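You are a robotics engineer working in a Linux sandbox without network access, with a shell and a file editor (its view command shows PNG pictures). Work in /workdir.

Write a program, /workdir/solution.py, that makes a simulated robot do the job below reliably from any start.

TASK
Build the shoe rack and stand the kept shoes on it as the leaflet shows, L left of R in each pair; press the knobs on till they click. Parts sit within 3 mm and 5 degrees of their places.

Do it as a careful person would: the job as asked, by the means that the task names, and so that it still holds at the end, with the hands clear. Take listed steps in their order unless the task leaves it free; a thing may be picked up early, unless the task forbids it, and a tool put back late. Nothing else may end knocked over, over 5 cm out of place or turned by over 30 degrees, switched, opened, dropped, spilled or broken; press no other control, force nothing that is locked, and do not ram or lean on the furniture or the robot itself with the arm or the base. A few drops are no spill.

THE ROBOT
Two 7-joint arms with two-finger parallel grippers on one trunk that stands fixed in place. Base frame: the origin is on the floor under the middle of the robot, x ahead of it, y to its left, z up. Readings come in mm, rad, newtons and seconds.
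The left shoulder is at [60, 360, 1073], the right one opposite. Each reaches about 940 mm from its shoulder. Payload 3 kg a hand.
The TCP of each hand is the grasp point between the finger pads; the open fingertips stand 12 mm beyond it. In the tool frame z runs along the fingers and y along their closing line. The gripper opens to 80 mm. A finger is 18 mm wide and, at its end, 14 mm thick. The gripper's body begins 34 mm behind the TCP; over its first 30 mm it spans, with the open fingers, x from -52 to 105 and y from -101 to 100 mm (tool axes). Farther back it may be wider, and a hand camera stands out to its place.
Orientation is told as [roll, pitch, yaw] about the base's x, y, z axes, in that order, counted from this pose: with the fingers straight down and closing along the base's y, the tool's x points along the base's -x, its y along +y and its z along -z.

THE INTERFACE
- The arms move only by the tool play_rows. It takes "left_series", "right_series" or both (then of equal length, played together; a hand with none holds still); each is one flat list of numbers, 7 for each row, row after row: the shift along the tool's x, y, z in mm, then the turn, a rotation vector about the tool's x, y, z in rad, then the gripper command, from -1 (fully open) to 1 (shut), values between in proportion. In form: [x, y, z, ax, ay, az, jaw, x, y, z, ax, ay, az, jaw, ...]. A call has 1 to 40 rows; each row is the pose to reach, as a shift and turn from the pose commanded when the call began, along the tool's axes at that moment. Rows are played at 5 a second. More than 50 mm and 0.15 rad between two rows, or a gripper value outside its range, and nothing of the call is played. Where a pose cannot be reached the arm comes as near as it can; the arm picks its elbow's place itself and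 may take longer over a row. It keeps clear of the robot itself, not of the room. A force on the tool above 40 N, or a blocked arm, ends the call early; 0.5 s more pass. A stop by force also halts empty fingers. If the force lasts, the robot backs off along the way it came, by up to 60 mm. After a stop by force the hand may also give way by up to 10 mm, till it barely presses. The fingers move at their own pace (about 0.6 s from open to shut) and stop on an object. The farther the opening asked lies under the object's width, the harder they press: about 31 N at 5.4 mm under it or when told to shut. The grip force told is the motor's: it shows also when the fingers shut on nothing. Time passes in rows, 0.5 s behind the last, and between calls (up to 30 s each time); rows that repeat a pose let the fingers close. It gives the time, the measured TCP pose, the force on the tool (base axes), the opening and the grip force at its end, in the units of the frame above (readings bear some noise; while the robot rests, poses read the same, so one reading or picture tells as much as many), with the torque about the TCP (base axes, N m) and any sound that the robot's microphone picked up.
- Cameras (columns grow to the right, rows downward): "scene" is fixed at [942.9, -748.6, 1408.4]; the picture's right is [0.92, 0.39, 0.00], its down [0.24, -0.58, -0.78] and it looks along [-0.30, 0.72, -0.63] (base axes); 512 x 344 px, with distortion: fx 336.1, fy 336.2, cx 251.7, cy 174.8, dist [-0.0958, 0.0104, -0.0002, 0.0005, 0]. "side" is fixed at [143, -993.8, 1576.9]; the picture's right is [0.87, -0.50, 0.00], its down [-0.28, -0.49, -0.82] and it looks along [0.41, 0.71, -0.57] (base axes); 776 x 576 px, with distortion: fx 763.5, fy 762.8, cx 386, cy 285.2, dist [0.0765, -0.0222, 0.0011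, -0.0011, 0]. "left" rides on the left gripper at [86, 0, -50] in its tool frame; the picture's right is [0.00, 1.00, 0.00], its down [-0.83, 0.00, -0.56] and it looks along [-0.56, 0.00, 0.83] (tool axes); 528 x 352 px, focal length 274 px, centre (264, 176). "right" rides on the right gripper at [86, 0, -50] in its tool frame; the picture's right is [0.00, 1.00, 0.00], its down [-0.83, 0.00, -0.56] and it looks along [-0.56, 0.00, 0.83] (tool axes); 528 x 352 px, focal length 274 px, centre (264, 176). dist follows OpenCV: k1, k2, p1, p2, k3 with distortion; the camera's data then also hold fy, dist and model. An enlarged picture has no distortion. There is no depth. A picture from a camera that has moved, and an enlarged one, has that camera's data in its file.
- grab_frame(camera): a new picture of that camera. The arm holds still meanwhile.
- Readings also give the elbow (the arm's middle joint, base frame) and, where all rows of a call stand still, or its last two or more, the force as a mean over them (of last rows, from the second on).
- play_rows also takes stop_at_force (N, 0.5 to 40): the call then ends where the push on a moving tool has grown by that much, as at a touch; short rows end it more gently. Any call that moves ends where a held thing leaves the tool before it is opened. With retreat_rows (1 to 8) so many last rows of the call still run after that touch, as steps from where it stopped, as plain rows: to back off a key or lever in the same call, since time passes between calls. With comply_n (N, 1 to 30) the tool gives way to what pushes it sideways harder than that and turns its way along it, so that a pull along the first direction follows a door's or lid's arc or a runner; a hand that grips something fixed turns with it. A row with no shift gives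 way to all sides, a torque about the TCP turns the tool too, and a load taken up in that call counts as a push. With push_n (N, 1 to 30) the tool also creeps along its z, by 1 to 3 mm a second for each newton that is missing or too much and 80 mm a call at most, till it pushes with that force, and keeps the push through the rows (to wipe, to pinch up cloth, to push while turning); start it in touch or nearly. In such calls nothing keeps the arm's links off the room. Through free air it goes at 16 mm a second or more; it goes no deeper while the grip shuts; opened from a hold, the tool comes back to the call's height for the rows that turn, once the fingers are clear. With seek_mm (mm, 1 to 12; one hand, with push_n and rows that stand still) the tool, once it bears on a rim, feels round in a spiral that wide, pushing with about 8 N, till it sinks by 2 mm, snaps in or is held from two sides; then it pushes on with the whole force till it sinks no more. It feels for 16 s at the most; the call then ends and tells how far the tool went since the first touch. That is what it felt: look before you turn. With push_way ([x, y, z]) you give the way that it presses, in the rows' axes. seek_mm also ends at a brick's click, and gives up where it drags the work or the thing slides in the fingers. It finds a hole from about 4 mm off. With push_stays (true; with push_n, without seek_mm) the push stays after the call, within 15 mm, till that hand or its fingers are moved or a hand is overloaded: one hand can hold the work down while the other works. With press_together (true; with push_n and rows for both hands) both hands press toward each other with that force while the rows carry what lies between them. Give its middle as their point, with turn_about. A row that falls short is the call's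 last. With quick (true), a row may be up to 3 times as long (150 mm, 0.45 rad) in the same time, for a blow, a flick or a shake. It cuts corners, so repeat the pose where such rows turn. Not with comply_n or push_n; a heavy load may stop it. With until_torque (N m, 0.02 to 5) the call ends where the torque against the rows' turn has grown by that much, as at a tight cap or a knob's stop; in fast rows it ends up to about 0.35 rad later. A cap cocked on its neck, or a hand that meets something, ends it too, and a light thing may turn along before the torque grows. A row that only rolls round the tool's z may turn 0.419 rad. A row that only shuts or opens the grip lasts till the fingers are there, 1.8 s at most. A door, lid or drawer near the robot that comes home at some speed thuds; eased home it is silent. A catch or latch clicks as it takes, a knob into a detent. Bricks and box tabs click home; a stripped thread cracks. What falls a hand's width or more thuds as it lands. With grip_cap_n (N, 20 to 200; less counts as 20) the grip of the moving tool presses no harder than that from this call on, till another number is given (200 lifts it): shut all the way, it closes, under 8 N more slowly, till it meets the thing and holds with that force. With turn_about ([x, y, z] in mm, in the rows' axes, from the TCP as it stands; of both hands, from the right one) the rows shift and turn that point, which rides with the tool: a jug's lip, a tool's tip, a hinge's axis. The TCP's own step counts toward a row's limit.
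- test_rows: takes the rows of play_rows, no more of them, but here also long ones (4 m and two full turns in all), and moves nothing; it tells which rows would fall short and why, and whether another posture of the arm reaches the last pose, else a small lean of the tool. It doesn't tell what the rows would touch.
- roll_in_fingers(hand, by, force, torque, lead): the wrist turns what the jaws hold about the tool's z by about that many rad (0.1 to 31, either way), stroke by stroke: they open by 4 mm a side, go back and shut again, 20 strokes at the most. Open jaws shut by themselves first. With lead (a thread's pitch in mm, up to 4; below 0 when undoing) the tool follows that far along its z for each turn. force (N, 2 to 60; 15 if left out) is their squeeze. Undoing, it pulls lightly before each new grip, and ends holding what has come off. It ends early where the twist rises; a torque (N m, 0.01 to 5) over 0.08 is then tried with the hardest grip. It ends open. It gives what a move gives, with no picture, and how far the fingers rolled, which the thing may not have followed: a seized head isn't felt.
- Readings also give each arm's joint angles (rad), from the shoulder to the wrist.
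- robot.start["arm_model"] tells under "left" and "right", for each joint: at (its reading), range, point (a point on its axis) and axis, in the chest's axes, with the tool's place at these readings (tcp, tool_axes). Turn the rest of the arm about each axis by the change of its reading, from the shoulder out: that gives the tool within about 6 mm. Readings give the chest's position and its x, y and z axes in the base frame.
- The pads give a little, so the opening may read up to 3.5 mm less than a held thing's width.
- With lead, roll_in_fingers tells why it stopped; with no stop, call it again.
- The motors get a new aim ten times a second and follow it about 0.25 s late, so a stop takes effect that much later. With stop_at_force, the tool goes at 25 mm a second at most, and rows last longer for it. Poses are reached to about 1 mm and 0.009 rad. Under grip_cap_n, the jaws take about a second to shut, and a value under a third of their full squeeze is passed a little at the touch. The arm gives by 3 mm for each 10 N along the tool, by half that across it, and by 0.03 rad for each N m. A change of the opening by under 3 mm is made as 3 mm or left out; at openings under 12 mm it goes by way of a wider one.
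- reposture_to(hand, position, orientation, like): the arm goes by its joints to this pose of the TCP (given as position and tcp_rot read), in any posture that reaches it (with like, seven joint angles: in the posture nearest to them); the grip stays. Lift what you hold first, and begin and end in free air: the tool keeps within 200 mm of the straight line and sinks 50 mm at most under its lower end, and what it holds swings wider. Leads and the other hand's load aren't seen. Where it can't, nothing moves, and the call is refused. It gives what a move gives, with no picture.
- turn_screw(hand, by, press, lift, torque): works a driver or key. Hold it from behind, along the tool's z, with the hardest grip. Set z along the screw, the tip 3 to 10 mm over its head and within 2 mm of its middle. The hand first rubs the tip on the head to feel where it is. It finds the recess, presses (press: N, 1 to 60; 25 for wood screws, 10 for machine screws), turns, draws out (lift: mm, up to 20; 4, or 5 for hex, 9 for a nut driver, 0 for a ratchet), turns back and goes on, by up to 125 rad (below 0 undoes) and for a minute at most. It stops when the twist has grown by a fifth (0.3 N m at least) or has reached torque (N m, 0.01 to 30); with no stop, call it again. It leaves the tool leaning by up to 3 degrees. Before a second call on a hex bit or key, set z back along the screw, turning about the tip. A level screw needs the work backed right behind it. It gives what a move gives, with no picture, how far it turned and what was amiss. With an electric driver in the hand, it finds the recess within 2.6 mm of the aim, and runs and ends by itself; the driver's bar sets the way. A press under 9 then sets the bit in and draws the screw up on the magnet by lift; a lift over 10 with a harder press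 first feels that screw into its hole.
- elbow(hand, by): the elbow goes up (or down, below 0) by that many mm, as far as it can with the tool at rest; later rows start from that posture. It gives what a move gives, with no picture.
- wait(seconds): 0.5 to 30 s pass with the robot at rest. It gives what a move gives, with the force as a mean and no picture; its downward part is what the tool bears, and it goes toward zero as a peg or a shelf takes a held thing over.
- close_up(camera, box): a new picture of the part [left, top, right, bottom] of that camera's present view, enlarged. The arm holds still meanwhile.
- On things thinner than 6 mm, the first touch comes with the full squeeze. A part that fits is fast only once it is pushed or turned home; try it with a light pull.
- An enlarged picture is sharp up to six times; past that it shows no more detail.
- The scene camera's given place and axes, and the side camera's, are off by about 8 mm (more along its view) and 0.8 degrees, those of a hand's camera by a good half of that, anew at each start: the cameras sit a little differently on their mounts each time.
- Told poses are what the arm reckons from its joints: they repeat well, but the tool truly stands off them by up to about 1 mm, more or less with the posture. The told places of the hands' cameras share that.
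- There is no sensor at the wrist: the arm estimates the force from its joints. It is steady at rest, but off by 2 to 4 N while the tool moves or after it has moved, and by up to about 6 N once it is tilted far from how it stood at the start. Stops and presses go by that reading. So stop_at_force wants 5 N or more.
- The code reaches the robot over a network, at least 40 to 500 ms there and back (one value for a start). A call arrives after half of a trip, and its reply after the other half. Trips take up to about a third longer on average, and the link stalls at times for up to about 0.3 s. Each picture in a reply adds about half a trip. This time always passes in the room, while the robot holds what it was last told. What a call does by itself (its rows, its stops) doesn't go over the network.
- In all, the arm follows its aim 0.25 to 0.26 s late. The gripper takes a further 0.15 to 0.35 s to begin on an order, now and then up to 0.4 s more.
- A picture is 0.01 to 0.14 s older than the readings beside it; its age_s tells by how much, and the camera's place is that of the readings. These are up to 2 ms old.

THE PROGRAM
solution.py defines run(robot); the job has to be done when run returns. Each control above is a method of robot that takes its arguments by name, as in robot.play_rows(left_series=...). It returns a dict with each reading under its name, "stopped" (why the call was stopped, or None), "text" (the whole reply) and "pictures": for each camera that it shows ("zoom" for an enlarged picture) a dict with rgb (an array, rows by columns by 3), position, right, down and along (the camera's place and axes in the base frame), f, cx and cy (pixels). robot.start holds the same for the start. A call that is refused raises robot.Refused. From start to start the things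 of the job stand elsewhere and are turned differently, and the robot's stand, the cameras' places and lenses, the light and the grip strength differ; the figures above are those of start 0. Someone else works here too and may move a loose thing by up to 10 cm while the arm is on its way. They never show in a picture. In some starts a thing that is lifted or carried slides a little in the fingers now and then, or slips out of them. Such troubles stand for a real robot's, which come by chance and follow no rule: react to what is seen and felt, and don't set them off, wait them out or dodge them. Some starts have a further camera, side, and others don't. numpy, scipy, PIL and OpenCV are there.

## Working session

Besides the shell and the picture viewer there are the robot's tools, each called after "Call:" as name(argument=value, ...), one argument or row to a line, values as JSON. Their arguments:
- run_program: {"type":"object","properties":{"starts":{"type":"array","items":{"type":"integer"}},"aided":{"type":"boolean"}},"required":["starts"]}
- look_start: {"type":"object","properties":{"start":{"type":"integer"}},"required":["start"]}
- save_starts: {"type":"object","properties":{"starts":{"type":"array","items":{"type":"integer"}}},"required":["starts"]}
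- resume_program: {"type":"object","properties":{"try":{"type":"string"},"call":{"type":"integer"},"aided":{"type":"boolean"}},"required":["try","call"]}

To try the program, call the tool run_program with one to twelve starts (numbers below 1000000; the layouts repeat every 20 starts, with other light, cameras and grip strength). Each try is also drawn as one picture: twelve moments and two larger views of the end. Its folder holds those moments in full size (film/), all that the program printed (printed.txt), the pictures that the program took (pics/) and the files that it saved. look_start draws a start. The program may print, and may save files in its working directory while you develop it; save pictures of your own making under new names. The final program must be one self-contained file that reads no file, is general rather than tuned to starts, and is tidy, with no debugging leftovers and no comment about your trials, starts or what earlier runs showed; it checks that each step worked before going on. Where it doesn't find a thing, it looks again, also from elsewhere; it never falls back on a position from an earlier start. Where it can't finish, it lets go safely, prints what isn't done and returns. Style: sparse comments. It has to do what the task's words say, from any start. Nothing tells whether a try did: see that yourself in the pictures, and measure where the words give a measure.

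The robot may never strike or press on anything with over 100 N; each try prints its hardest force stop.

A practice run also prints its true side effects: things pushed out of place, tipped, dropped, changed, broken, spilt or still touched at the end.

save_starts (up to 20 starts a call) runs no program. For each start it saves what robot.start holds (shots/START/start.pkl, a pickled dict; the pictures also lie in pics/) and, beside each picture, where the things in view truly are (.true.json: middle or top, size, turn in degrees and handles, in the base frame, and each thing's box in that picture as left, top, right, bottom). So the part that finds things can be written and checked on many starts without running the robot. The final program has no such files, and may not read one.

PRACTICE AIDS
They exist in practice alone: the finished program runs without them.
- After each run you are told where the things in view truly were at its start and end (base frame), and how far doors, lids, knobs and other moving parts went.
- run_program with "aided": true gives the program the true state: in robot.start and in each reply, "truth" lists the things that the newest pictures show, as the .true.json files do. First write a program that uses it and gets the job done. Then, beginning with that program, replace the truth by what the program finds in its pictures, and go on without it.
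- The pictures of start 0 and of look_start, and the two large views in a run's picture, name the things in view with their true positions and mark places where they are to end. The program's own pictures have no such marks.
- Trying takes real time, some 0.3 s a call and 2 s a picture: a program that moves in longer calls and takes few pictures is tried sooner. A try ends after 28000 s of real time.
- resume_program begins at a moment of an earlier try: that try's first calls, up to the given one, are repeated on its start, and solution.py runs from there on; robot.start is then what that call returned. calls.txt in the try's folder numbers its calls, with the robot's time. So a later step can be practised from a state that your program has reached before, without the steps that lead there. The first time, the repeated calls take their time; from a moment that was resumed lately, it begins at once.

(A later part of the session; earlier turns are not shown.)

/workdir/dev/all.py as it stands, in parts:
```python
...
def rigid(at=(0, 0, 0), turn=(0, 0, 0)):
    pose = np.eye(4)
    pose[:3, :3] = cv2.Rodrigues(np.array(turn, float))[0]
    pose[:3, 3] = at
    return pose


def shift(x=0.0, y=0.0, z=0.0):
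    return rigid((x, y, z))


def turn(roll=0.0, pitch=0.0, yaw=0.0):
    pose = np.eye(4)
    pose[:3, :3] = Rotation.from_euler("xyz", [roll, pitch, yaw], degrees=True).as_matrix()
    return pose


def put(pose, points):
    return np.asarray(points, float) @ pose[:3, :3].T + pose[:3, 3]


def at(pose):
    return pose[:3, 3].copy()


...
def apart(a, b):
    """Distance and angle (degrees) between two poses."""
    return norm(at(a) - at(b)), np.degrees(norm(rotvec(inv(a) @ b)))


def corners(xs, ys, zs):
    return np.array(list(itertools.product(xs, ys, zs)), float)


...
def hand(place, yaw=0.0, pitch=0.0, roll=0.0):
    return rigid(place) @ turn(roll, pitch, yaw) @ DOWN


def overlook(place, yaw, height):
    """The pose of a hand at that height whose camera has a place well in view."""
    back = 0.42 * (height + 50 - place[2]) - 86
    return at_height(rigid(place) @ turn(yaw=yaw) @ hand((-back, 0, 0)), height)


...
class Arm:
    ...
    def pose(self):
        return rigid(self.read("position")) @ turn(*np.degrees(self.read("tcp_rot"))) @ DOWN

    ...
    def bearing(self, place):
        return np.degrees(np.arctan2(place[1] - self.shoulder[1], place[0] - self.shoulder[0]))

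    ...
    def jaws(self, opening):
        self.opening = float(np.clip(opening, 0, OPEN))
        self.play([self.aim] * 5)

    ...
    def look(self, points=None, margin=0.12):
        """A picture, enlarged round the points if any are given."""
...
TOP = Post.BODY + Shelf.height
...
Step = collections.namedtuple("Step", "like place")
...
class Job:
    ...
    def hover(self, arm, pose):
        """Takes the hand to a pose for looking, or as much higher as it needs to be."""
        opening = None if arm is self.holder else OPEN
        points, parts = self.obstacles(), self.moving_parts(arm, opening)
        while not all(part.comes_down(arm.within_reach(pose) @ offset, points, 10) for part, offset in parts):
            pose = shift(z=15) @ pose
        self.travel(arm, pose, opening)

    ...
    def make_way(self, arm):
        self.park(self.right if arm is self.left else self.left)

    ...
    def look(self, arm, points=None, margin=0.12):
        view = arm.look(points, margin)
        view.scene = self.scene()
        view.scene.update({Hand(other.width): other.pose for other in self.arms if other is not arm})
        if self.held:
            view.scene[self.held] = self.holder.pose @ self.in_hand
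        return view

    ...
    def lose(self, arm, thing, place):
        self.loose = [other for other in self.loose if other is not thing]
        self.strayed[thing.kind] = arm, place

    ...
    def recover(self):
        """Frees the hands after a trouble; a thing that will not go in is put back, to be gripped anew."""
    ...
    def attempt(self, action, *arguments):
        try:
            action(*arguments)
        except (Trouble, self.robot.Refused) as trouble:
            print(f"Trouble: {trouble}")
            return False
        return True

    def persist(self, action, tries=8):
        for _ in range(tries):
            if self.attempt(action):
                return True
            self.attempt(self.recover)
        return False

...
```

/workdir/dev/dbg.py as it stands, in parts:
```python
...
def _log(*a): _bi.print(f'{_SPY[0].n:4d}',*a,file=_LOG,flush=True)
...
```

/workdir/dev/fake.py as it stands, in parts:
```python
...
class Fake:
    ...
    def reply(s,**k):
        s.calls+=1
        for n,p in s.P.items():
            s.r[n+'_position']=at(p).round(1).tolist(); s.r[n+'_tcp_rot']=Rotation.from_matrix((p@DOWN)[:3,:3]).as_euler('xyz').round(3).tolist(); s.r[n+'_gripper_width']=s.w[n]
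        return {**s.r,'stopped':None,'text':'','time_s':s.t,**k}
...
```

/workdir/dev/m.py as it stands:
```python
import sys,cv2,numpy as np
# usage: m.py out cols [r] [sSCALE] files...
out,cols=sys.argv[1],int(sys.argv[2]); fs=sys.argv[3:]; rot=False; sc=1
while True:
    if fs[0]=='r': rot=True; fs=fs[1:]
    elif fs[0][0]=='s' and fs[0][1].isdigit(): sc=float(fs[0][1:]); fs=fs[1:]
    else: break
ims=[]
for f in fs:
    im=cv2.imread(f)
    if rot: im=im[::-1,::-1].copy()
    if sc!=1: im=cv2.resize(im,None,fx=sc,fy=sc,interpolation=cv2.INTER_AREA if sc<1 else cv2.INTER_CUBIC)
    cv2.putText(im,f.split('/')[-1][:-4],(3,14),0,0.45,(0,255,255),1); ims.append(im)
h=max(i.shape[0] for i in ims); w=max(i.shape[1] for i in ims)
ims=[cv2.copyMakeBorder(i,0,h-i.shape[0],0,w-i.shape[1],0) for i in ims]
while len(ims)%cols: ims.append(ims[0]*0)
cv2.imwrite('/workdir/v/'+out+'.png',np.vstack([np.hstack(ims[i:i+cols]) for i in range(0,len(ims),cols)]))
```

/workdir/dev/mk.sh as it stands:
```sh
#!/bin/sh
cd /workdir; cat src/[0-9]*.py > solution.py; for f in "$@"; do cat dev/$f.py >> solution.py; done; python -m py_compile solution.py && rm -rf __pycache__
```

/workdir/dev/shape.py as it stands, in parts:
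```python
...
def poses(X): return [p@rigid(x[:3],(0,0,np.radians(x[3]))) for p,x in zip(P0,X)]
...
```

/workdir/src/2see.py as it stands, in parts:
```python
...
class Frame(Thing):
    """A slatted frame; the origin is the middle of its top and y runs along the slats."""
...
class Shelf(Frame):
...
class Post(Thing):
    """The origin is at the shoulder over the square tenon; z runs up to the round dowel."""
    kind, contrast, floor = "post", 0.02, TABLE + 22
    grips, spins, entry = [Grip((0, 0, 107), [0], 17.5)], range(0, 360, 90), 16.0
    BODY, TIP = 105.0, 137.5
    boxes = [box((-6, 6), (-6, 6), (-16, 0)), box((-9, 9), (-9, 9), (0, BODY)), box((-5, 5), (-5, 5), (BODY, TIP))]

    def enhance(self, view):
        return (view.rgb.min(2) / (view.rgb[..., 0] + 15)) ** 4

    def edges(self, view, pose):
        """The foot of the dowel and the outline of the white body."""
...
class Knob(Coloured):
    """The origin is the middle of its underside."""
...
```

```bash
cd /workdir/dev; export OMP_NUM_THREADS=1; sed -i 's/Grip((0, 0, 107), \[0\], 17.5)/Grip((0, 0, 106.5), [0], 17.5)/' ../src/2see.py; cat > drop.py <<'E'

# forced drops: _WHEN(job, thing) -> mm of carry after which it falls, or None
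_WHEN=[lambda J,t:None]; _LEFT=[None,None]; _ji=Job.__init__; _pl=Arm.play
def _jinit(s,r): _ji(s,r); _JOB[0]=s
Job.__init__=_jinit
def _play(a,poses,**k):
    J=_JOB[0]
    if J.holder is None: _LEFT[:]=None,None
    if J.holder is a and not k:
        if _LEFT[0] is None: _LEFT[:]=J.held,_WHEN[0](J,J.held)
        if _LEFT[1] is not None:
            d=np.cumsum([apart(p,q)[0] for p,q in zip([a.aim]+poses,poses)])
            if d[-1]>_LEFT[1]:
                i=int(np.argmax(d>_LEFT[1])); _LEFT[1]=None; _pl(a,poses[:i+1]); a.opening=max(a.width+6,14); _pl(a,[a.aim]*4); h=a.reply.get('heard'); a.opening=0; _pl(a,[shift(z=8)@a.aim]*4)
                _log('PRINT DROP',J.held,at(inv(J.base.pose)@a.pose@J.in_hand),a.width,h)
                return 'the held thing left the tool'
            _LEFT[1]-=d[-1]
    return _pl(a,poses,**k)
Arm.play=_play
E
cat > x19.py <<'E'

def _run(robot):
    J=Job(robot); J.persist(J.prepare); rng=np.random.default_rng(int(robot.start['pictures']['left']['position'][0]*1000))
    while not isinstance(J.todo[0].like,Shelf): J.persist(J.advance)
    def pics(t,r):
        a,p=J.strayed[t.kind]; J.make_way(a); J.hover(a,hand((p[0]-90,p[1],1100),0,10)); v=J.look(a)
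        C=[x for x in v.truth if x['name'].endswith(t.kind)]
        c=min(C,key=lambda x:norm((x['centre']-p)[:2])-(300*(x['tilt']>5) if t.kind=='post' else 0))
        _log('PRINT LAND',t,put(inv(J.base.pose),c['centre']),c['tilt'],c['yaw'],v.n)
        if c['tilt']>2 or c['centre'][2]>770:
            for yaw in(-90*a.side,0): J.hover(a,overlook(np.array(c['centre']),yaw+a.bearing(c['centre']),min(c['centre'][2]+240,1090))); J.look(a,c['centre']+corners(*[(-r,r)]*2,[0]),0.05)
        return c
    def drop(d,r):
        _WHEN[0]=lambda J,t:d
        t=J.todo[0].like
        for _ in range(3):
            if J.attempt(J.fetch,J.todo[0]) or J.held: break
        if J.held and d>30: J.attempt(J.advance)
        if J.held:
            a,h=J.holder,J.held; J.lose(a,h,at(a.pose@J.in_hand)); J.held=J.holder=None; a.jaws(40); J.recover(); return pics(t,r)
    c=drop(rng.uniform(300,720),150)
    if c: s=Shelf(); s.pose=rigid([*c['centre'][:2],c['foot_top_z'][1]])@turn(yaw=c['yaw']); J.loose.append(s)
    J.todo=[Step(Knob(),rigid(Frame.CORNERS[2])@shift(z=TOP+60))]*4
    for d in(12,18,24,rng.uniform(80,250)):
        try: drop(d,35); J.todo.pop()
        except Exception as e: _log('PRINT',repr(e))
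E
cd ..; dev/mk.sh dbg drop x19
```

```text
(no output)
```

Call:
run_program(
  starts=[49,51,61,65,66,68,70,73,77,62],
  aided=true,
)

```text
start 49: the program ran to its end; ended at 557 s after 239 calls; force stops 0; side effects: none; picture: runs/022_start49/film.png
truly, at the start (base frame, mm): shoe rack base middle [705.0, 58.0, 757.0], turned -96.0 degrees; slatted rack shelf middle [610.0, 502.0, 751.0], turned 29.0 degrees; rack post middle [552.0, 276.0, 823.0], turned -90.0 degrees; rack post middle [627.0, 276.0, 823.0], turned -90.0 degrees; rack post middle [702.0, 276.0, 823.0], turned -90.0 degrees; rack post middle [777.0, 275.0, 823.0], turned -90.0 degrees; toddler boot middle [738.0, -353.0, 784.0], turned -88.0 degrees; toddler boot middle [582.0, -181.0, 784.0], turned -95.0 degrees; toddler strap shoe middle [579.0, -264.0, 767.0], turned -89.0 degrees; toddler strap shoe middle [744.0, -186.0, 767.0], turned -94.0 degrees; toddler trainer middle [576.0, -347.0, 774.0], turned -96.0 degrees; toddler trainer middle [741.0, -269.0, 774.0], turned -90.0 degrees; rack knob middle [517.0, 110.0, 756.0], turned 87.0 degrees; rack knob middle [515.0, 56.0, 756.0], turned 87.0 degrees; rack knob middle [512.0, 2.0, 756.0], turned 87.0 degrees; rack knob middle [509.0, -52.0, 756.0], turned 87.0 degrees
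truly, at the end (base frame, mm): shoe rack base middle [705.0, 58.0, 757.0], turned -96.0 degrees; slatted rack shelf middle [694.0, 295.0, 841.0], turned -13.0 degrees; rack post middle [757.0, -96.0, 835.0], turned -6.0 degrees; rack post middle [789.0, 197.0, 835.0], turned -96.0 degrees; rack post middle [621.0, -80.0, 835.0], turned -97.0 degrees; rack post middle [651.0, 213.0, 835.0], turned -96.0 degrees; toddler boot middle [709.0, 90.0, 801.0], turned -95.0 degrees; toddler boot middle [702.0, 26.0, 801.0], turned -97.0 degrees; toddler strap shoe middle [579.0, -264.0, 767.0], turned -89.0 degrees; toddler strap shoe middle [744.0, -186.0, 767.0], turned -94.0 degrees; toddler trainer middle [576.0, -347.0, 774.0], turned -96.0 degrees; toddler trainer middle [741.0, -269.0, 774.0], turned -90.0 degrees; rack knob middle [519.0, 113.0, 756.0], turned 91.0 degrees; rack knob middle [514.0, 60.0, 756.0], turned 88.0 degrees; rack knob middle [503.0, 3.0, 756.0], turned 86.0 degrees; rack knob middle [515.0, -49.0, 756.0], turned 88.0 degrees

start 51: the program ran to its end; ended at 562 s after 236 calls; force stops 0; side effects: none; picture: runs/022_start51/film.png
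truly, at the start (base frame, mm): shoe rack base middle [623.0, -57.0, 757.0], turned -96.0 degrees; slatted rack shelf middle [578.0, 340.0, 751.0], turned 98.0 degrees; rack post middle [439.0, 183.0, 823.0], turned -88.0 degrees; rack post middle [513.0, 186.0, 823.0], turned -88.0 degrees; rack post middle [588.0, 189.0, 823.0], turned -88.0 degrees; rack post middle [663.0, 192.0, 823.0], turned -88.0 degrees; toddler boot middle [626.0, -457.0, 784.0], turned -86.0 degrees; toddler boot middle [465.0, -289.0, 784.0], turned -93.0 degrees; toddler strap shoe middle [464.0, -373.0, 767.0], turned -87.0 degrees; toddler strap shoe middle [627.0, -290.0, 767.0], turned -92.0 degrees; toddler trainer middle [464.0, -456.0, 774.0], turned -94.0 degrees; toddler trainer middle [626.0, -373.0, 774.0], turned -88.0 degrees; rack knob middle [434.0, 15.0, 756.0], turned 88.0 degrees; rack knob middle [432.0, -39.0, 756.0], turned 88.0 degrees; rack knob middle [430.0, -93.0, 756.0], turned 88.0 degrees; rack knob middle [429.0, -147.0, 756.0], turned 88.0 degrees
truly, at the end (base frame, mm): shoe rack base middle [623.0, -57.0, 757.0], turned -96.0 degrees; slatted rack shelf middle [579.0, 335.0, 751.0], turned 98.0 degrees; rack post middle [676.0, -210.0, 835.0], turned -96.0 degrees; rack post middle [705.0, 83.0, 835.0], turned -95.0 degrees; rack post middle [541.0, -197.0, 835.0], turned -96.0 degrees; rack post middle [569.0, 96.0, 835.0], turned -95.0 degrees; toddler boot middle [626.0, -25.0, 801.0], turned -95.0 degrees; toddler boot middle [621.0, -89.0, 801.0], turned -96.0 degrees; toddler strap shoe middle [464.0, -373.0, 767.0], turned -87.0 degrees; toddler strap shoe middle [627.0, -290.0, 767.0], turned -92.0 degrees; toddler trainer middle [464.0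, -456.0, 774.0], turned -94.0 degrees; toddler trainer middle [626.0, -373.0, 774.0], turned -88.0 degrees; rack knob middle [433.0, 16.0, 756.0], turned 88.0 degrees; rack knob middle [441.0, -39.0, 756.0], turned 88.0 degrees; rack knob middle [433.0, -92.0, 756.0], turned 89.0 degrees; rack knob middle [421.0, -146.0, 756.0], turned 88.0 degrees

start 61: the program ran to its end; ended at 556 s after 236 calls; force stops 0; side effects: none; picture: runs/022_start61/film.png
truly, at the start (base frame, mm): shoe rack base middle [656.0, 51.0, 757.0], turned -90.0 degrees; slatted rack shelf middle [629.0, 494.0, 751.0], turned 124.0 degrees; rack post middle [487.0, 262.0, 823.0], turned -89.0 degrees; rack post middle [562.0, 263.0, 823.0], turned -89.0 degrees; rack post middle [637.0, 265.0, 823.0], turned -89.0 degrees; rack post middle [712.0, 267.0, 823.0], turned -89.0 degrees; toddler boot middle [685.0, -346.0, 784.0], turned -86.0 degrees; toddler boot middle [523.0, -179.0, 784.0], turned -93.0 degrees; toddler strap shoe middle [523.0, -263.0, 767.0], turned -87.0 degrees; toddler strap shoe middle [685.0, -179.0, 767.0], turned -92.0 degrees; toddler trainer middle [523.0, -346.0, 774.0], turned -94.0 degrees; toddler trainer middle [685.0, -262.0, 774.0], turned -88.0 degrees; rack knob middle [499.0, 97.0, 756.0], turned 81.0 degrees; rack knob middle [491.0, 44.0, 756.0], turned 81.0 degrees; rack knob middle [483.0, -10.0, 756.0], turned 81.0 degrees; rack knob middle [475.0, -63.0, 756.0], turned 81.0 degrees
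truly, at the end (base frame, mm): shoe rack base middle [656.0, 51.0, 757.0], turned -90.0 degrees; slatted rack shelf middle [652.0, 183.0, 849.0], turned 29.0 degrees; rack post middle [725.0, -95.0, 835.0], turned -90.0 degrees; rack post middle [723.0, 199.0, 835.0], turned -90.0 degrees; rack post middle [589.0, -96.0, 835.0], turned -89.0 degrees; rack post middle [583.0, 194.0, 836.0], turned -90.0 degrees; toddler boot middle [655.0, 84.0, 801.0], turned -89.0 degrees; toddler boot middle [656.0, 19.0, 801.0], turned -90.0 degrees; toddler strap shoe middle [523.0, -263.0, 767.0], turned -87.0 degrees; toddler strap shoe middle [685.0, -179.0, 767.0], turned -92.0 degrees; toddler trainer middle [523.0, -346.0, 774.0], turned -94.0 degrees; toddler trainer middle [685.0, -262.0, 774.0], turned -88.0 degrees; rack knob middle [513.0, 92.0, 756.0], turned 88.0 degrees; rack knob middle [500.0, 39.0, 756.0], turned 81.0 degrees; rack knob middle [497.0, -18.0, 756.0], turned 81.0 degrees; rack knob middle [492.0, -70.0, 756.0], turned 81.0 degrees

start 65: the program ran to its end; ended at 520 s after 244 calls; force stops 0; side effects: none; picture: runs/022_start65/film.png
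truly, at the start (base frame, mm): shoe rack base middle [685.0, 49.0, 757.0], turned -89.0 degrees; slatted rack shelf middle [676.0, 472.0, 751.0], turned -114.0 degrees; rack post middle [490.0, 287.0, 823.0], turned -90.0 degrees; rack post middle [565.0, 287.0, 823.0], turned -90.0 degrees; rack post middle [640.0, 287.0, 823.0], turned -90.0 degrees; rack post middle [715.0, 287.0, 823.0], turned -90.0 degrees; toddler boot middle [669.0, -346.0, 784.0], turned -85.0 degrees; toddler boot middle [504.0, -182.0, 784.0], turned -92.0 degrees; toddler strap shoe middle [506.0, -266.0, 767.0], turned -86.0 degrees; toddler strap shoe middle [666.0, -179.0, 767.0], turned -91.0 degrees; toddler trainer middle [507.0, -349.0, 774.0], turned -93.0 degrees; toddler trainer middle [667.0, -262.0, 774.0], turned -87.0 degrees; rack knob middle [502.0, 147.0, 756.0], turned 88.0 degrees; rack knob middle [500.0, 93.0, 756.0], turned 88.0 degrees; rack knob middle [498.0, 39.0, 756.0], turned 88.0 degrees; rack knob middle [495.0, -15.0, 756.0], turned 88.0 degrees
truly, at the end (base frame, mm): shoe rack base middle [685.0, 49.0, 757.0], turned -89.0 degrees; slatted rack shelf middle [684.0, 171.0, 846.0], turned -158.0 degrees; rack post middle [755.0, -97.0, 835.0], turned -89.0 degrees; rack post middle [755.0, 197.0, 835.0], turned -89.0 degrees; rack post middle [619.0, -99.0, 835.0], turned -89.0 degrees; rack post middle [610.0, 191.0, 836.0], turned -89.0 degrees; toddler boot middle [684.0, 81.0, 801.0], turned -88.0 degrees; toddler boot middle [686.0, 16.0, 801.0], turned -90.0 degrees; toddler strap shoe middle [506.0, -266.0, 767.0], turned -86.0 degrees; toddler strap shoe middle [666.0, -179.0, 767.0], turned -91.0 degrees; toddler trainer middle [507.0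, -349.0, 774.0], turned -93.0 degrees; toddler trainer middle [667.0, -262.0, 774.0], turned -87.0 degrees; rack knob middle [493.0, 148.0, 756.0], turned 88.0 degrees; rack knob middle [499.0, 94.0, 756.0], turned 86.0 degrees; rack knob middle [488.0, 40.0, 756.0], turned 87.0 degrees; rack knob middle [488.0, -14.0, 756.0], turned 86.0 degrees

start 66: the program ran to its end; ended at 556 s after 250 calls; force stops 0; side effects: none; picture: runs/022_start66/film.png
truly, at the start (base frame, mm): shoe rack base middle [586.0, 100.0, 757.0], turned -91.0 degrees; slatted rack shelf middle [521.0, 493.0, 751.0], turned -100.0 degrees; rack post middle [417.0, 333.0, 823.0], turned -94.0 degrees; rack post middle [492.0, 329.0, 823.0], turned -94.0 degrees; rack post middle [567.0, 324.0, 823.0], turned -94.0 degrees; rack post middle [642.0, 320.0, 823.0], turned -94.0 degrees; toddler boot middle [587.0, -299.0, 784.0], turned -88.0 degrees; toddler boot middle [430.0, -127.0, 784.0], turned -95.0 degrees; toddler strap shoe middle [427.0, -211.0, 767.0], turned -89.0 degrees; toddler strap shoe middle [592.0, -132.0, 767.0], turned -94.0 degrees; toddler trainer middle [425.0, -294.0, 774.0], turned -96.0 degrees; toddler trainer middle [589.0, -215.0, 774.0], turned -90.0 degrees; rack knob middle [430.0, 200.0, 756.0], turned 81.0 degrees; rack knob middle [422.0, 146.0, 756.0], turned 81.0 degrees; rack knob middle [414.0, 93.0, 756.0], turned 81.0 degrees; rack knob middle [405.0, 40.0, 756.0], turned 81.0 degrees
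truly, at the end (base frame, mm): shoe rack base middle [586.0, 100.0, 757.0], turned -91.0 degrees; slatted rack shelf middle [573.0, 137.0, 880.0], turned 178.0 degrees; rack post middle [651.0, -48.0, 835.0], turned -91.0 degrees; rack post middle [515.0, -46.0, 835.0], turned -91.0 degrees; rack post middle [521.0, 251.0, 835.0], turned -91.0 degrees; toddler boot middle [586.0, 133.0, 801.0], turned -90.0 degrees; toddler boot middle [584.0, 68.0, 800.0], turned -91.0 degrees; toddler strap shoe middle [427.0, -211.0, 767.0], turned -89.0 degrees; toddler strap shoe middle [592.0, -132.0, 767.0], turned -94.0 degrees; toddler trainer middle [425.0, -294.0, 774.0], turned -96.0 degrees; toddler trainer middle [589.0, -215.0, 774.0], turned -90.0 degrees; rack knob middle [430.0, 200.0, 756.0], turned 81.0 degrees; rack knob middle [421.0, 147.0, 756.0], turned 81.0 degrees; rack knob middle [413.0, 93.0, 756.0], turned 81.0 degrees; rack knob middle [406.0, 41.0, 756.0], turned 82.0 degrees; black power plug middle [465.0, -543.0, 758.0], turned 0.0 degrees

start 68: the program ran to its end; ended at 578 s after 239 calls; force stops 0; side effects: none; picture: runs/022_start68/film.png
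truly, at the start (base frame, mm): shoe rack base middle [712.0, 105.0, 757.0], turned -84.0 degrees; slatted rack shelf middle [677.0, 522.0, 751.0], turned 105.0 degrees; rack post middle [532.0, 326.0, 823.0], turned -89.0 degrees; rack post middle [607.0, 327.0, 823.0], turned -89.0 degrees; rack post middle [682.0, 328.0, 823.0], turned -89.0 degrees; rack post middle [757.0, 329.0, 823.0], turned -89.0 degrees; toddler boot middle [739.0, -303.0, 784.0], turned -86.0 degrees; toddler boot middle [577.0, -136.0, 784.0], turned -93.0 degrees; toddler strap shoe middle [577.0, -220.0, 767.0], turned -87.0 degrees; toddler strap shoe middle [739.0, -136.0, 767.0], turned -92.0 degrees; toddler trainer middle [577.0, -303.0, 774.0], turned -94.0 degrees; toddler trainer middle [739.0, -219.0, 774.0], turned -88.0 degrees; rack knob middle [529.0, 146.0, 756.0], turned 87.0 degrees; rack knob middle [526.0, 92.0, 756.0], turned 87.0 degrees; rack knob middle [524.0, 38.0, 756.0], turned 87.0 degrees; rack knob middle [521.0, -16.0, 756.0], turned 87.0 degrees
truly, at the end (base frame, mm): shoe rack base middle [712.0, 105.0, 757.0], turned -84.0 degrees; slatted rack shelf middle [701.0, 123.0, 876.0], turned 6.0 degrees; rack post middle [796.0, -34.0, 835.0], turned -174.0 degrees; rack post middle [763.0, 262.0, 835.0], turned -84.0 degrees; rack post middle [661.0, -49.0, 835.0], turned -83.0 degrees; rack post middle [628.0, 244.0, 835.0], turned -84.0 degrees; toddler boot middle [708.0, 135.0, 801.0], turned -82.0 degrees; toddler boot middle [717.0, 71.0, 801.0], turned -84.0 degrees; toddler strap shoe middle [577.0, -220.0, 767.0], turned -87.0 degrees; toddler strap shoe middle [739.0, -136.0, 767.0], turned -92.0 degrees; toddler trainer middle [577.0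, -303.0, 774.0], turned -94.0 degrees; toddler trainer middle [739.0, -219.0, 774.0], turned -88.0 degrees; rack knob middle [535.0, 143.0, 756.0], turned 93.0 degrees; rack knob middle [533.0, 89.0, 756.0], turned 87.0 degrees; rack knob middle [524.0, 38.0, 756.0], turned 90.0 degrees; rack knob middle [528.0, -19.0, 756.0], turned 87.0 degrees

start 70: the program ran to its end; ended at 583 s after 235 calls; force stops 0; side effects: none; picture: runs/022_start70/film.png
truly, at the start (base frame, mm): shoe rack base middle [705.0, 47.0, 757.0], turned -90.0 degrees; slatted rack shelf middle [648.0, 497.0, 751.0], turned -15.0 degrees; rack post middle [560.0, 261.0, 823.0], turned -88.0 degrees; rack post middle [635.0, 264.0, 823.0], turned -88.0 degrees; rack post middle [710.0, 266.0, 823.0], turned -88.0 degrees; rack post middle [785.0, 268.0, 823.0], turned -88.0 degrees; toddler boot middle [739.0, -353.0, 784.0], turned -86.0 degrees; toddler boot middle [577.0, -187.0, 784.0], turned -93.0 degrees; toddler strap shoe middle [577.0, -270.0, 767.0], turned -87.0 degrees; toddler strap shoe middle [739.0, -187.0, 767.0], turned -92.0 degrees; toddler trainer middle [577.0, -353.0, 774.0], turned -94.0 degrees; toddler trainer middle [739.0, -270.0, 774.0], turned -88.0 degrees; rack knob middle [529.0, 84.0, 756.0], turned 92.0 degrees; rack knob middle [531.0, 30.0, 756.0], turned 92.0 degrees; rack knob middle [532.0, -24.0, 756.0], turned 92.0 degrees; rack knob middle [534.0, -78.0, 756.0], turned 92.0 degrees
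truly, at the end (base frame, mm): shoe rack base middle [705.0, 47.0, 757.0], turned -90.0 degrees; slatted rack shelf middle [704.0, 175.0, 848.0], turned 26.0 degrees; rack post middle [772.0, -100.0, 835.0], turned -91.0 degrees; rack post middle [776.0, 194.0, 835.0], turned -90.0 degrees; rack post middle [635.0, -99.0, 835.0], turned -90.0 degrees; rack post middle [633.0, 191.0, 836.0], turned -90.0 degrees; toddler boot middle [706.0, 79.0, 801.0], turned -90.0 degrees; toddler boot middle [703.0, 14.0, 801.0], turned -90.0 degrees; toddler strap shoe middle [577.0, -270.0, 767.0], turned -87.0 degrees; toddler strap shoe middle [739.0, -187.0, 767.0], turned -92.0 degrees; toddler trainer middle [577.0, -353.0, 774.0], turned -94.0 degrees; toddler trainer middle [739.0, -270.0, 774.0], turned -88.0 degrees; rack knob middle [541.0, 82.0, 756.0], turned 90.0 degrees; rack knob middle [534.0, 28.0, 756.0], turned 92.0 degrees; rack knob middle [533.0, -27.0, 756.0], turned 89.0 degrees; rack knob middle [549.0, -76.0, 756.0], turned 89.0 degrees

start 73: the program ran to its end; ended at 562 s after 238 calls; force stops 0; side effects: none; picture: runs/022_start73/film.png
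truly, at the start (base frame, mm): shoe rack base middle [703.0, 109.0, 757.0], turned -94.0 degrees; slatted rack shelf middle [699.0, 513.0, 751.0], turned -86.0 degrees; rack post middle [559.0, 325.0, 823.0], turned -92.0 degrees; rack post middle [634.0, 323.0, 823.0], turned -92.0 degrees; rack post middle [709.0, 320.0, 823.0], turned -92.0 degrees; rack post middle [784.0, 318.0, 823.0], turned -92.0 degrees; toddler boot middle [727.0, -303.0, 784.0], turned -85.0 degrees; toddler boot middle [563.0, -139.0, 784.0], turned -92.0 degrees; toddler strap shoe middle [564.0, -223.0, 767.0], turned -86.0 degrees; toddler strap shoe middle [725.0, -136.0, 767.0], turned -91.0 degrees; toddler trainer middle [565.0, -306.0, 774.0], turned -93.0 degrees; toddler trainer middle [726.0, -219.0, 774.0], turned -87.0 degrees; rack knob middle [523.0, 181.0, 756.0], turned 87.0 degrees; rack knob middle [520.0, 127.0, 756.0], turned 87.0 degrees; rack knob middle [518.0, 73.0, 756.0], turned 87.0 degrees; rack knob middle [515.0, 19.0, 756.0], turned 87.0 degrees
truly, at the end (base frame, mm): shoe rack base middle [704.0, 109.0, 757.0], turned -94.0 degrees; slatted rack shelf middle [741.0, 153.0, 842.0], turned -144.0 degrees; rack post middle [760.0, -43.0, 835.0], turned -95.0 degrees; rack post middle [789.0, 253.0, 836.0], turned -94.0 degrees; rack post middle [625.0, -32.0, 835.0], turned -94.0 degrees; rack post middle [642.0, 256.0, 836.0], turned -94.0 degrees; toddler boot middle [706.0, 141.0, 801.0], turned -92.0 degrees; toddler boot middle [701.0, 77.0, 801.0], turned -95.0 degrees; toddler strap shoe middle [564.0, -223.0, 767.0], turned -86.0 degrees; toddler strap shoe middle [725.0, -136.0, 767.0], turned -91.0 degrees; toddler trainer middle [565.0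, -306.0, 774.0], turned -93.0 degrees; toddler trainer middle [726.0, -219.0, 774.0], turned -87.0 degrees; rack knob middle [529.0, 182.0, 756.0], turned 86.0 degrees; rack knob middle [522.0, 124.0, 756.0], turned 85.0 degrees; rack knob middle [525.0, 69.0, 756.0], turned 85.0 degrees; rack knob middle [530.0, 15.0, 756.0], turned 84.0 degrees

start 77: the program ran to its end; ended at 544 s after 247 calls; force stops 0; side effects: none; picture: runs/022_start77/film.png
truly, at the start (base frame, mm): shoe rack base middle [558.0, -1.0, 757.0], turned -86.0 degrees; slatted rack shelf middle [517.0, 445.0, 751.0], turned -47.0 degrees; rack post middle [409.0, 216.0, 823.0], turned -86.0 degrees; rack post middle [484.0, 221.0, 823.0], turned -86.0 degrees; rack post middle [559.0, 226.0, 823.0], turned -86.0 degrees; rack post middle [634.0, 231.0, 823.0], turned -86.0 degrees; toddler boot middle [565.0, -401.0, 784.0], turned -86.0 degrees; toddler boot middle [404.0, -234.0, 784.0], turned -93.0 degrees; toddler strap shoe middle [403.0, -317.0, 767.0], turned -87.0 degrees; toddler strap shoe middle [566.0, -234.0, 767.0], turned -92.0 degrees; toddler trainer middle [403.0, -401.0, 774.0], turned -94.0 degrees; toddler trainer middle [565.0, -317.0, 774.0], turned -88.0 degrees; rack knob middle [378.0, 90.0, 756.0], turned 96.0 degrees; rack knob middle [384.0, 36.0, 756.0], turned 96.0 degrees; rack knob middle [390.0, -17.0, 756.0], turned 96.0 degrees; rack knob middle [396.0, -71.0, 756.0], turned 96.0 degrees
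truly, at the end (base frame, mm): shoe rack base middle [558.0, -1.0, 757.0], turned -86.0 degrees; slatted rack shelf middle [527.0, 222.0, 833.0], turned -178.0 degrees; rack post middle [635.0, -143.0, 835.0], turned -87.0 degrees; rack post middle [621.0, 151.0, 835.0], turned -86.0 degrees; rack post middle [499.0, -152.0, 835.0], turned -87.0 degrees; rack post middle [475.0, 142.0, 835.0], turned -86.0 degrees; toddler boot middle [555.0, 32.0, 801.0], turned -86.0 degrees; toddler boot middle [558.0, -33.0, 801.0], turned -87.0 degrees; toddler strap shoe middle [404.0, -317.0, 767.0], turned -87.0 degrees; toddler strap shoe middle [566.0, -234.0, 767.0], turned -92.0 degrees; toddler trainer middle [403.0, -401.0, 774.0], turned -94.0 degrees; toddler trainer middle [565.0, -317.0, 774.0], turned -88.0 degrees; rack knob middle [378.0, 91.0, 756.0], turned 96.0 degrees; rack knob middle [384.0, 37.0, 756.0], turned 96.0 degrees; rack knob middle [390.0, -18.0, 756.0], turned 97.0 degrees; rack knob middle [395.0, -71.0, 756.0], turned 96.0 degrees

start 62: the program ran to its end; ended at 492 s after 242 calls; force stops 0; side effects: none; picture: runs/022_start62/film.png
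truly, at the start (base frame, mm): shoe rack base middle [744.0, 13.0, 757.0], turned -90.0 degrees; slatted rack shelf middle [724.0, 377.0, 751.0], turned -92.0 degrees; rack post middle [604.0, 226.0, 823.0], turned -89.0 degrees; rack post middle [679.0, 227.0, 823.0], turned -89.0 degrees; rack post middle [754.0, 228.0, 823.0], turned -89.0 degrees; rack post middle [829.0, 230.0, 823.0], turned -89.0 degrees; toddler boot middle [791.0, -405.0, 784.0], turned -88.0 degrees; toddler boot middle [636.0, -231.0, 784.0], turned -95.0 degrees; toddler strap shoe middle [632.0, -315.0, 767.0], turned -89.0 degrees; toddler strap shoe middle [791.0, -227.0, 767.0], turned 103.0 degrees; toddler trainer middle [629.0, -398.0, 774.0], turned -96.0 degrees; toddler trainer middle [794.0, -321.0, 774.0], turned -90.0 degrees; rack knob middle [592.0, 85.0, 756.0], turned 91.0 degrees; rack knob middle [593.0, 31.0, 756.0], turned 91.0 degrees; rack knob middle [594.0, -23.0, 756.0], turned 91.0 degrees; rack knob middle [595.0, -77.0, 756.0], turned 91.0 degrees
truly, at the end (base frame, mm): shoe rack base middle [744.0, 13.0, 757.0], turned -90.0 degrees; slatted rack shelf middle [744.0, 12.0, 890.0], turned 180.0 degrees; rack post middle [811.0, -135.0, 835.0], turned 180.0 degrees; rack post middle [813.0, 159.0, 835.0], turned -1.0 degrees; rack post middle [676.0, -134.0, 835.0], turned -179.0 degrees; rack post middle [677.0, 160.0, 835.0], turned -90.0 degrees; toddler boot middle [744.0, 44.0, 801.0], turned -89.0 degrees; toddler boot middle [744.0, -21.0, 801.0], turned -90.0 degrees; toddler strap shoe middle [633.0, -315.0, 767.0], turned -89.0 degrees; toddler strap shoe middle [791.0, -227.0, 767.0], turned 103.0 degrees; toddler trainer middle [629.0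, -398.0, 774.0], turned -96.0 degrees; toddler trainer middle [794.0, -321.0, 774.0], turned -90.0 degrees; rack knob middle [592.0, 86.0, 756.0], turned 91.0 degrees; rack knob middle [593.0, 31.0, 756.0], turned 91.0 degrees; rack knob middle [594.0, -23.0, 756.0], turned 91.0 degrees; rack knob middle [595.0, -77.0, 756.0], turned 91.0 degrees
```

```bash
cd /workdir; for d in runs/022_*; do echo "${d#*start}: $(grep -E "PRINT" $d/log.txt | grep -v "knob\|left the tool" | sed 's/ *[0-9]* PRINT//; s/  */ /g' | cut -c1-70 | tr '\n' ';')"; done; F=""; for s in 49 61 65 66 68 70 73 77; do F="$F $(ls runs/022_start$s/v*drop-pics.png | head -1)"; done; python dev/m.py a 3 s0.8 $F runs/022_start73/film/11*
```

```text
49:  Trouble: the rack's corner is not where it was; DROP shelf [-77.9 253.5 212.4] 0.0 None; LAND shelf [-38. 233.9 67.5] 59 -13.0 57;
51:  LAND shelf [-78.9 386.5 -21.6] 0 98.0 56;
61:  DROP shelf [-34.4 112.7 213.5] 0.0 None; LAND shelf [ -3.3 130.9 75. ] 55 29.0 54;
62: 
65:  Trouble: the post did not go into its socket; DROP shelf [-34.4 112.3 212.8] 0.0 None; LAND shelf [ 1.1 121.2 72.8] 50 -158.0 57;
66:  Trouble: the boot L is not where it was; DROP shelf [-13.6 41.7 212.7] 0.0 None; LAND shelf [-14.1 37.1 107.2] 20 178.0 60;
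68:  DROP shelf [ -5.7 18.4 212.8] 0.0 None; LAND shelf [ -7.7 18.8 103.9] 20 6.0 55;
70:  DROP shelf [-34.4 112.5 211.6] 0.0 None; LAND shelf [ -0.9 129.7 74.7] 53 26.0 54;
73:  DROP shelf [-20.8 65.3 213.3] 0.0 None; LAND shelf [33.2 46.9 69.6] 44 -144.0 55;
77:  Trouble: the post did not go into its socket; DROP shelf [-70.1 230.1 197.4] 0.0 None; LAND shelf [-19.1 223.6 59.4] 46 -178.0 58;
```

View /workdir/v/a.png

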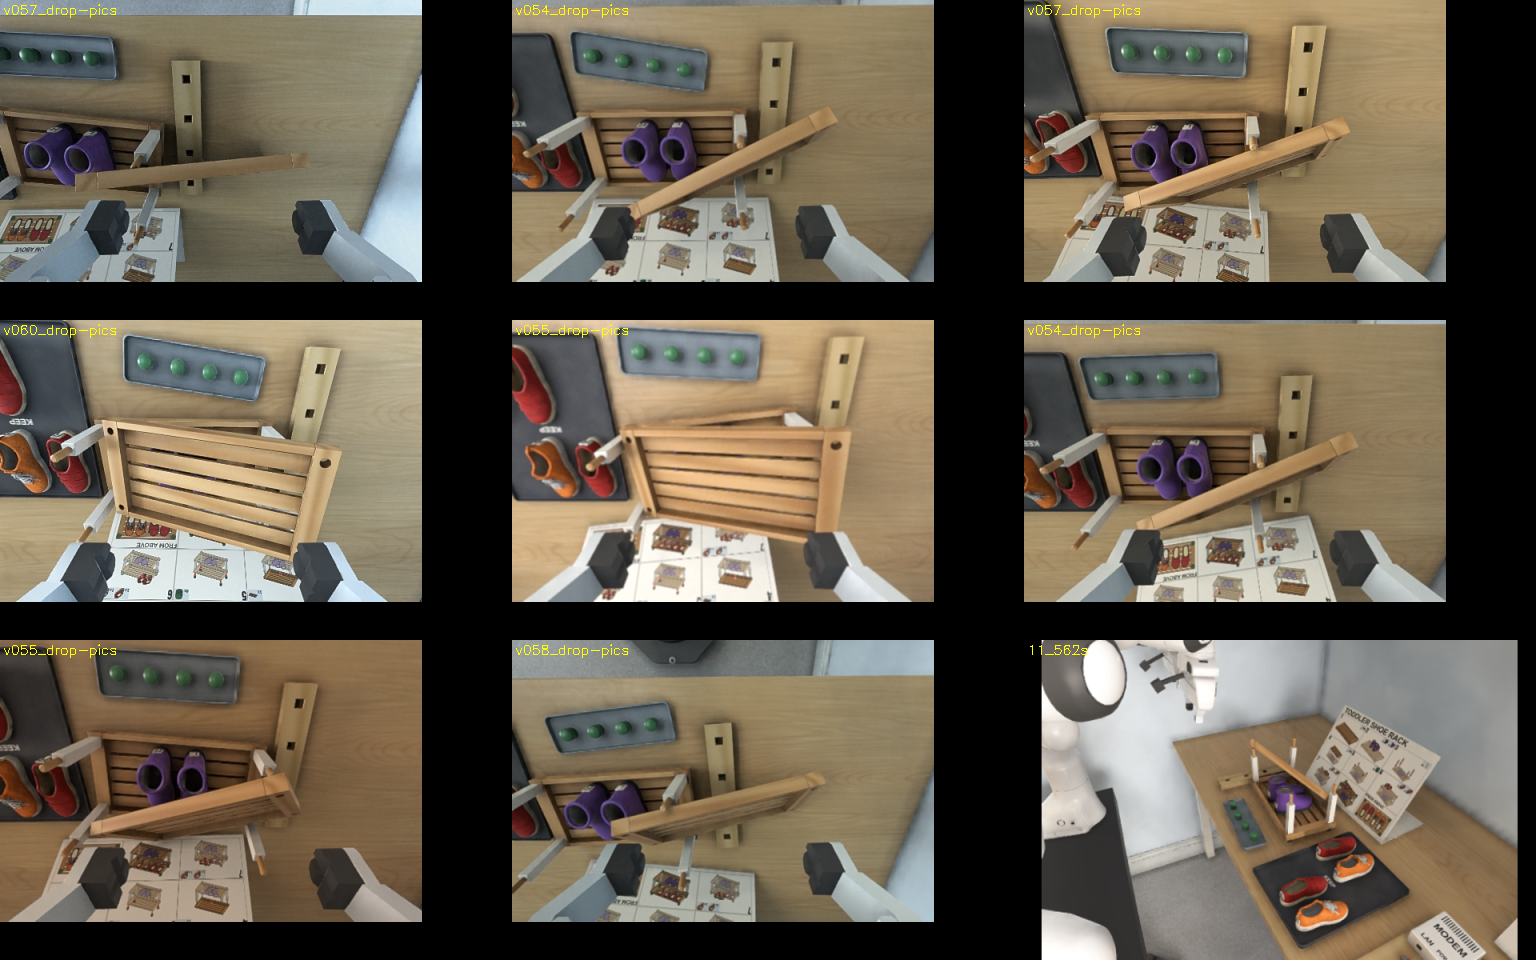

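```bash
cd /workdir; cat dev/x15.py dev/x16.py | cut -c1-220 | head -50; for r in 016_start34 017_start1 017_start34; do echo == $r; grep -v " fit" runs/$r/log.txt | sed 's/  */ /g; s/stopped in.*/OUT/' | cut -c1-100 | sed -n 1,14p; done
```

```text
def _run(robot):
    J=Job(robot); a=J.left; J.park(J.right); a.go(hand((520,400,1100),0,10))
    def T(): return [t for t in robot.grab_frame(camera='left')['truth'] if 'shelf' in t['name']][0]
    for k in range(6):
        t=T(); P=rigid([*t['centre'][:2],762])@turn(yaw=t['yaw'])
        g=min((P@turn(yaw=s)@hand((-79,0,1 if k%2 else 0),-90) for s in(0,180)),key=lambda g:g[0,3]+g[1,3])
        try:
            a.go(shift(z=180)@g,shift(z=25)@g,opening=26); a.feel(g,8,5); a.jaws(0); o=[]
            c0=put(inv(a.pose),T()['centre'])
            for p,pace in((shift(z=6)@g,2),(shift(z=30)@g,8),(shift(z=120)@g,25),(shift(z=20)@g,25)):
                s=a.play(a.route([p,p],pace)); t=T(); o.append(f"{put(inv(a.pose),t['centre'])-c0} {t['tilt']} w{a.width} {(s or '')[:17]} {a.reply.get('heard') or ''}|")
                if s: break
            _log('R',k,float(a.read('finger_force')),*o)
            if not s: a.feel(shift(z=-1)@g)
            a.jaws(26); a.go(shift(z=180)@g)
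        except Trouble as e: _log('R',e); return

def _run(robot):
    J=Job(robot); a=J.left; J.park(J.right); a.go(hand((520,300,1100),0,10))
    def T(n,near): return min([t for t in robot.grab_frame(camera='left')['truth'] if n in t['name']],key=lambda t:norm(np.subtract(t['centre'],near)))
    for n,dz in [('knob',0)]*4+[('shelf',d) for d in(2.5,1,-.5)*5]+[('knob',0)]*4:
        if n=='knob' and a.pose[1,3]>250: a.go(hand((420,100,1050),0,10))
        if n=='shelf' and a.pose[1,3]<250: a.go(at_height(a.aim,1050),hand((520,400,1100),0,10))
        t=T(n,(400,200,750))
        if n=='shelf':
            P=rigid([*t['centre'][:2],762])@turn(yaw=t['yaw']); w=26
            g=min((P@turn(yaw=s)@hand((-79,0,dz),-90) for s in(0,180)),key=lambda g:g[0,3]+g[1,3])
        else: g=hand([*t['centre'][:2],764],-90); w=40
        try:
            a.go(shift(z=180)@g,shift(z=25)@g,opening=w); a.feel(g,8,5); a.jaws(0); o=[a.pose[2,3],a.width]
            c0=put(inv(a.pose),t['centre'])
            for p,pace in((shift(z=30)@g,8),(shift(z=190)@g,25),(shift(0,-80,190)@g@turn(yaw=30),30),(shift(z=190)@g,30),(shift(z=20)@g,25)):
                s=a.play(a.route([p,p],pace)); o.append(round(float(a.read('wrist_force')[2])))
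                if s: break
            t=T(n,at(a.pose))
            _log('R',n,dz,*o,put(inv(a.pose),t['centre'])-c0,t['tilt'],(s or '')[:17],a.reply.get('heard') or '')
            if not s: a.feel(shift(z=-1)@g)
            a.jaws(w); a.go(shift(z=180)@g)
        except Trouble as e: _log('R',e); return
== 016_start34
 5 feel left [475.7, 441.4, 762.0] [ 0. 0. -87.] F [-0.1, -0.6, 0.2] w 25.7 0.0 t15
 6 jaws left [475.5, 441.5, 762.0] [ 0. 0. -87.] F [-0.1, -0.3, -0.1] w 9.9 33.9 t18
 10 left [474.6, 441.5, 787.1] [ 0. 0. -87.] F [-0.7, 0.9, -1.8] w 0.0 26.5 OUT
 11 R 0 26.5 [-0.2 0.8 0. ] 1 w9.9 | [ 0.2 0.8 25.3] 0 w0.0 OUT
 16 feel left [475.4, 441.6, 763.1] [ 0. 0. -87.] F [0.3, 0.1, 2.7] w 26.0 0.0 t32
 17 jaws left [475.1, 441.7, 762.6] [ 0. 0. -87.] F [0.4, 0.1, 2.5] w 9.9 34.2 t35
 26 R 1 34.0 [0.3 0.1 1.1] 1 w9.9 | [-0.6 0.1 1.4] 1 w9.9 | [-0.5 0.3 1.1] 1 w9.9 | [-0.3 -0.1 1.2] 
 27 feel left [475.3, 441.6, 762.5] [ 0. 0. -87.] F [1.3, 0.0, -0.1] w 9.9 34.1 t48
 32 feel left [475.2, 441.9, 762.2] [ 0. 0. -87.] F [0.4, -0.7, -0.2] w 25.8 0.0 t58
 33 jaws left [474.9, 441.8, 762.3] [ 0. 0. -87.] F [-0.2, -0.3, -0.1] w 9.9 33.8 t61
 41 left [475.7, 442.1, 785.1] [ 0. -0. -87.] F [2.3, 0.7, 0.6] w 0.0 26.2 OUT
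 42 R 2 26.2 [0.1 0.4 0.6] 1 w9.9 | [-0.4 0.1 0.6] 0 w9.9 | [-0.1 -0.2 1.4] 1 w9.9 | [-0.9 -1.9 22.8
 47 feel left [474.7, 439.4, 763.0] [ 0. -0. -86.] F [-1.2, 0.2, 2.1] w 26.0 0.0 t82
 48 jaws left [474.6, 439.4, 763.1] [ 0. -0. -86.] F [-1.0, 0.0, 2.1] w 9.9 34.3 t84
== 017_start1
 6 feel left [499.3, 97.3, 764.2] [ 0. 0. -90.] F [1.5, 0.8, 3.2] w 40.0 0.1 t16
 7 jaws left [499.2, 97.3, 764.2] [ 0. 0. -90.] F [0.9, 0.4, 1.0] w 23.1 37.2 t18
 13 R knob 0 764.2 23.1 0 2 1 1 2 [-0.1 -0.4 -1.2] 0 
 14 feel left [498.7, 96.6, 764.2] [ 0. 0. -90.] F [0.4, -0.1, 2.1] w 23.1 37.0 OUT
 19 feel left [496.8, 95.8, 764.2] [ 0. -0. -90.] F [1.6, 1.1, 2.7] w 40.3 0.0 t42
 20 jaws left [496.5, 95.5, 764.1] [ -0. -0. -90.] F [0.0, 1.0, 3.7] w 23.1 37.3 t44
 26 R knob 0 764.1 23.1 1 1 2 1 2 [-0.8 -0.8 -0.7] 1 
 27 feel left [498.0, 96.0, 764.2] [ -0. -0. -90.] F [0.5, 0.9, 5.9] w 23.1 37.7 t58
 32 feel left [490.2, 95.5, 764.4] [ 0. 0. -90.] F [1.8, -1.1, 3.2] w 40.3 0.0 t66
 33 jaws left [490.0, 95.3, 764.2] [ 0. 0. -90.] F [1.1, -0.6, 3.8] w 23.1 36.9 t68
 39 R knob 0 764.2 23.1 0 1 1 2 2 [ 0. -0.4 -0.8] 0 
 40 feel left [490.0, 95.9, 764.2] [ 0. 0. -90.] F [0.0, 1.8, 4.9] w 23.1 36.9 t82
 45 feel left [482.5, 97.0, 764.4] [ -0. 0. -90.] F [1.4, -0.4, 2.8] w 40.3 0.1 OUT
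 46 jaws left [482.5, 97.0, 764.4] [ -0. 0. -90.] F [0.8, -0.4, 1.9] w 23.1 37.7 t93
== 017_start34
 6 feel left [444.6, 60.2, 764.2] [ -0. 0. -90.] F [1.1, 1.3, 0.8] w 40.0 0.1 t18
 7 jaws left [444.5, 60.2, 764.3] [ -0. 0. -90.] F [0.8, 1.1, -1.1] w 23.3 33.9 t20
 13 R knob 0 764.3 23.3 -2 -1 0 0 0 [ 0.2 0.1 -0.8] 1 
 14 feel left [444.4, 59.8, 764.5] [ 0. 0. -90.] F [1.1, -0.3, 1.0] w 23.3 34.5 OUT
 19 feel left [444.0, 60.3, 764.2] [ 0. -0. -90.] F [0.3, 0.7, 3.4] w 40.1 0.1 t47
 20 jaws left [443.9, 60.3, 764.3] [ 0. 0. -90.] F [-0.4, 0.3, 1.6] w 23.3 33.9 t49
 26 R knob 0 764.3 23.3 0 -2 -2 -1 0 [-0.9 0. -0.5] 0 
 27 feel left [444.1, 59.8, 764.1] [ 0. 0. -90.] F [0.7, -1.0, 1.4] w 23.3 33.9 OUT
 32 feel left [448.1, 59.1, 764.1] [ 0. 0. -90.] F [-0.7, -0.4, 2.0] w 40.3 0.5 t75
 33 jaws left [448.1, 59.1, 764.1] [ 0. 0. -90.] F [-0.8, -0.8, 0.4] w 23.1 34.2 t78
 39 R knob 0 764.1 23.1 -1 0 0 2 0 [-0.7 0.6 -0.9] 1 
 40 feel left [447.6, 59.4, 764.0] [ -0. 0. -90.] F [0.0, -0.4, 1.2] w 23.1 33.8 OUT
 45 feel left [453.5, 58.8, 764.2] [ 0. -0. -90.] F [-0.3, -0.7, 1.8] w 40.1 0.1 t104
 46 jaws left [453.4, 58.9, 764.2] [ 0. -0. -90.] F [0.0, -1.0, 0.4] w 23.3 34.0 t107
```

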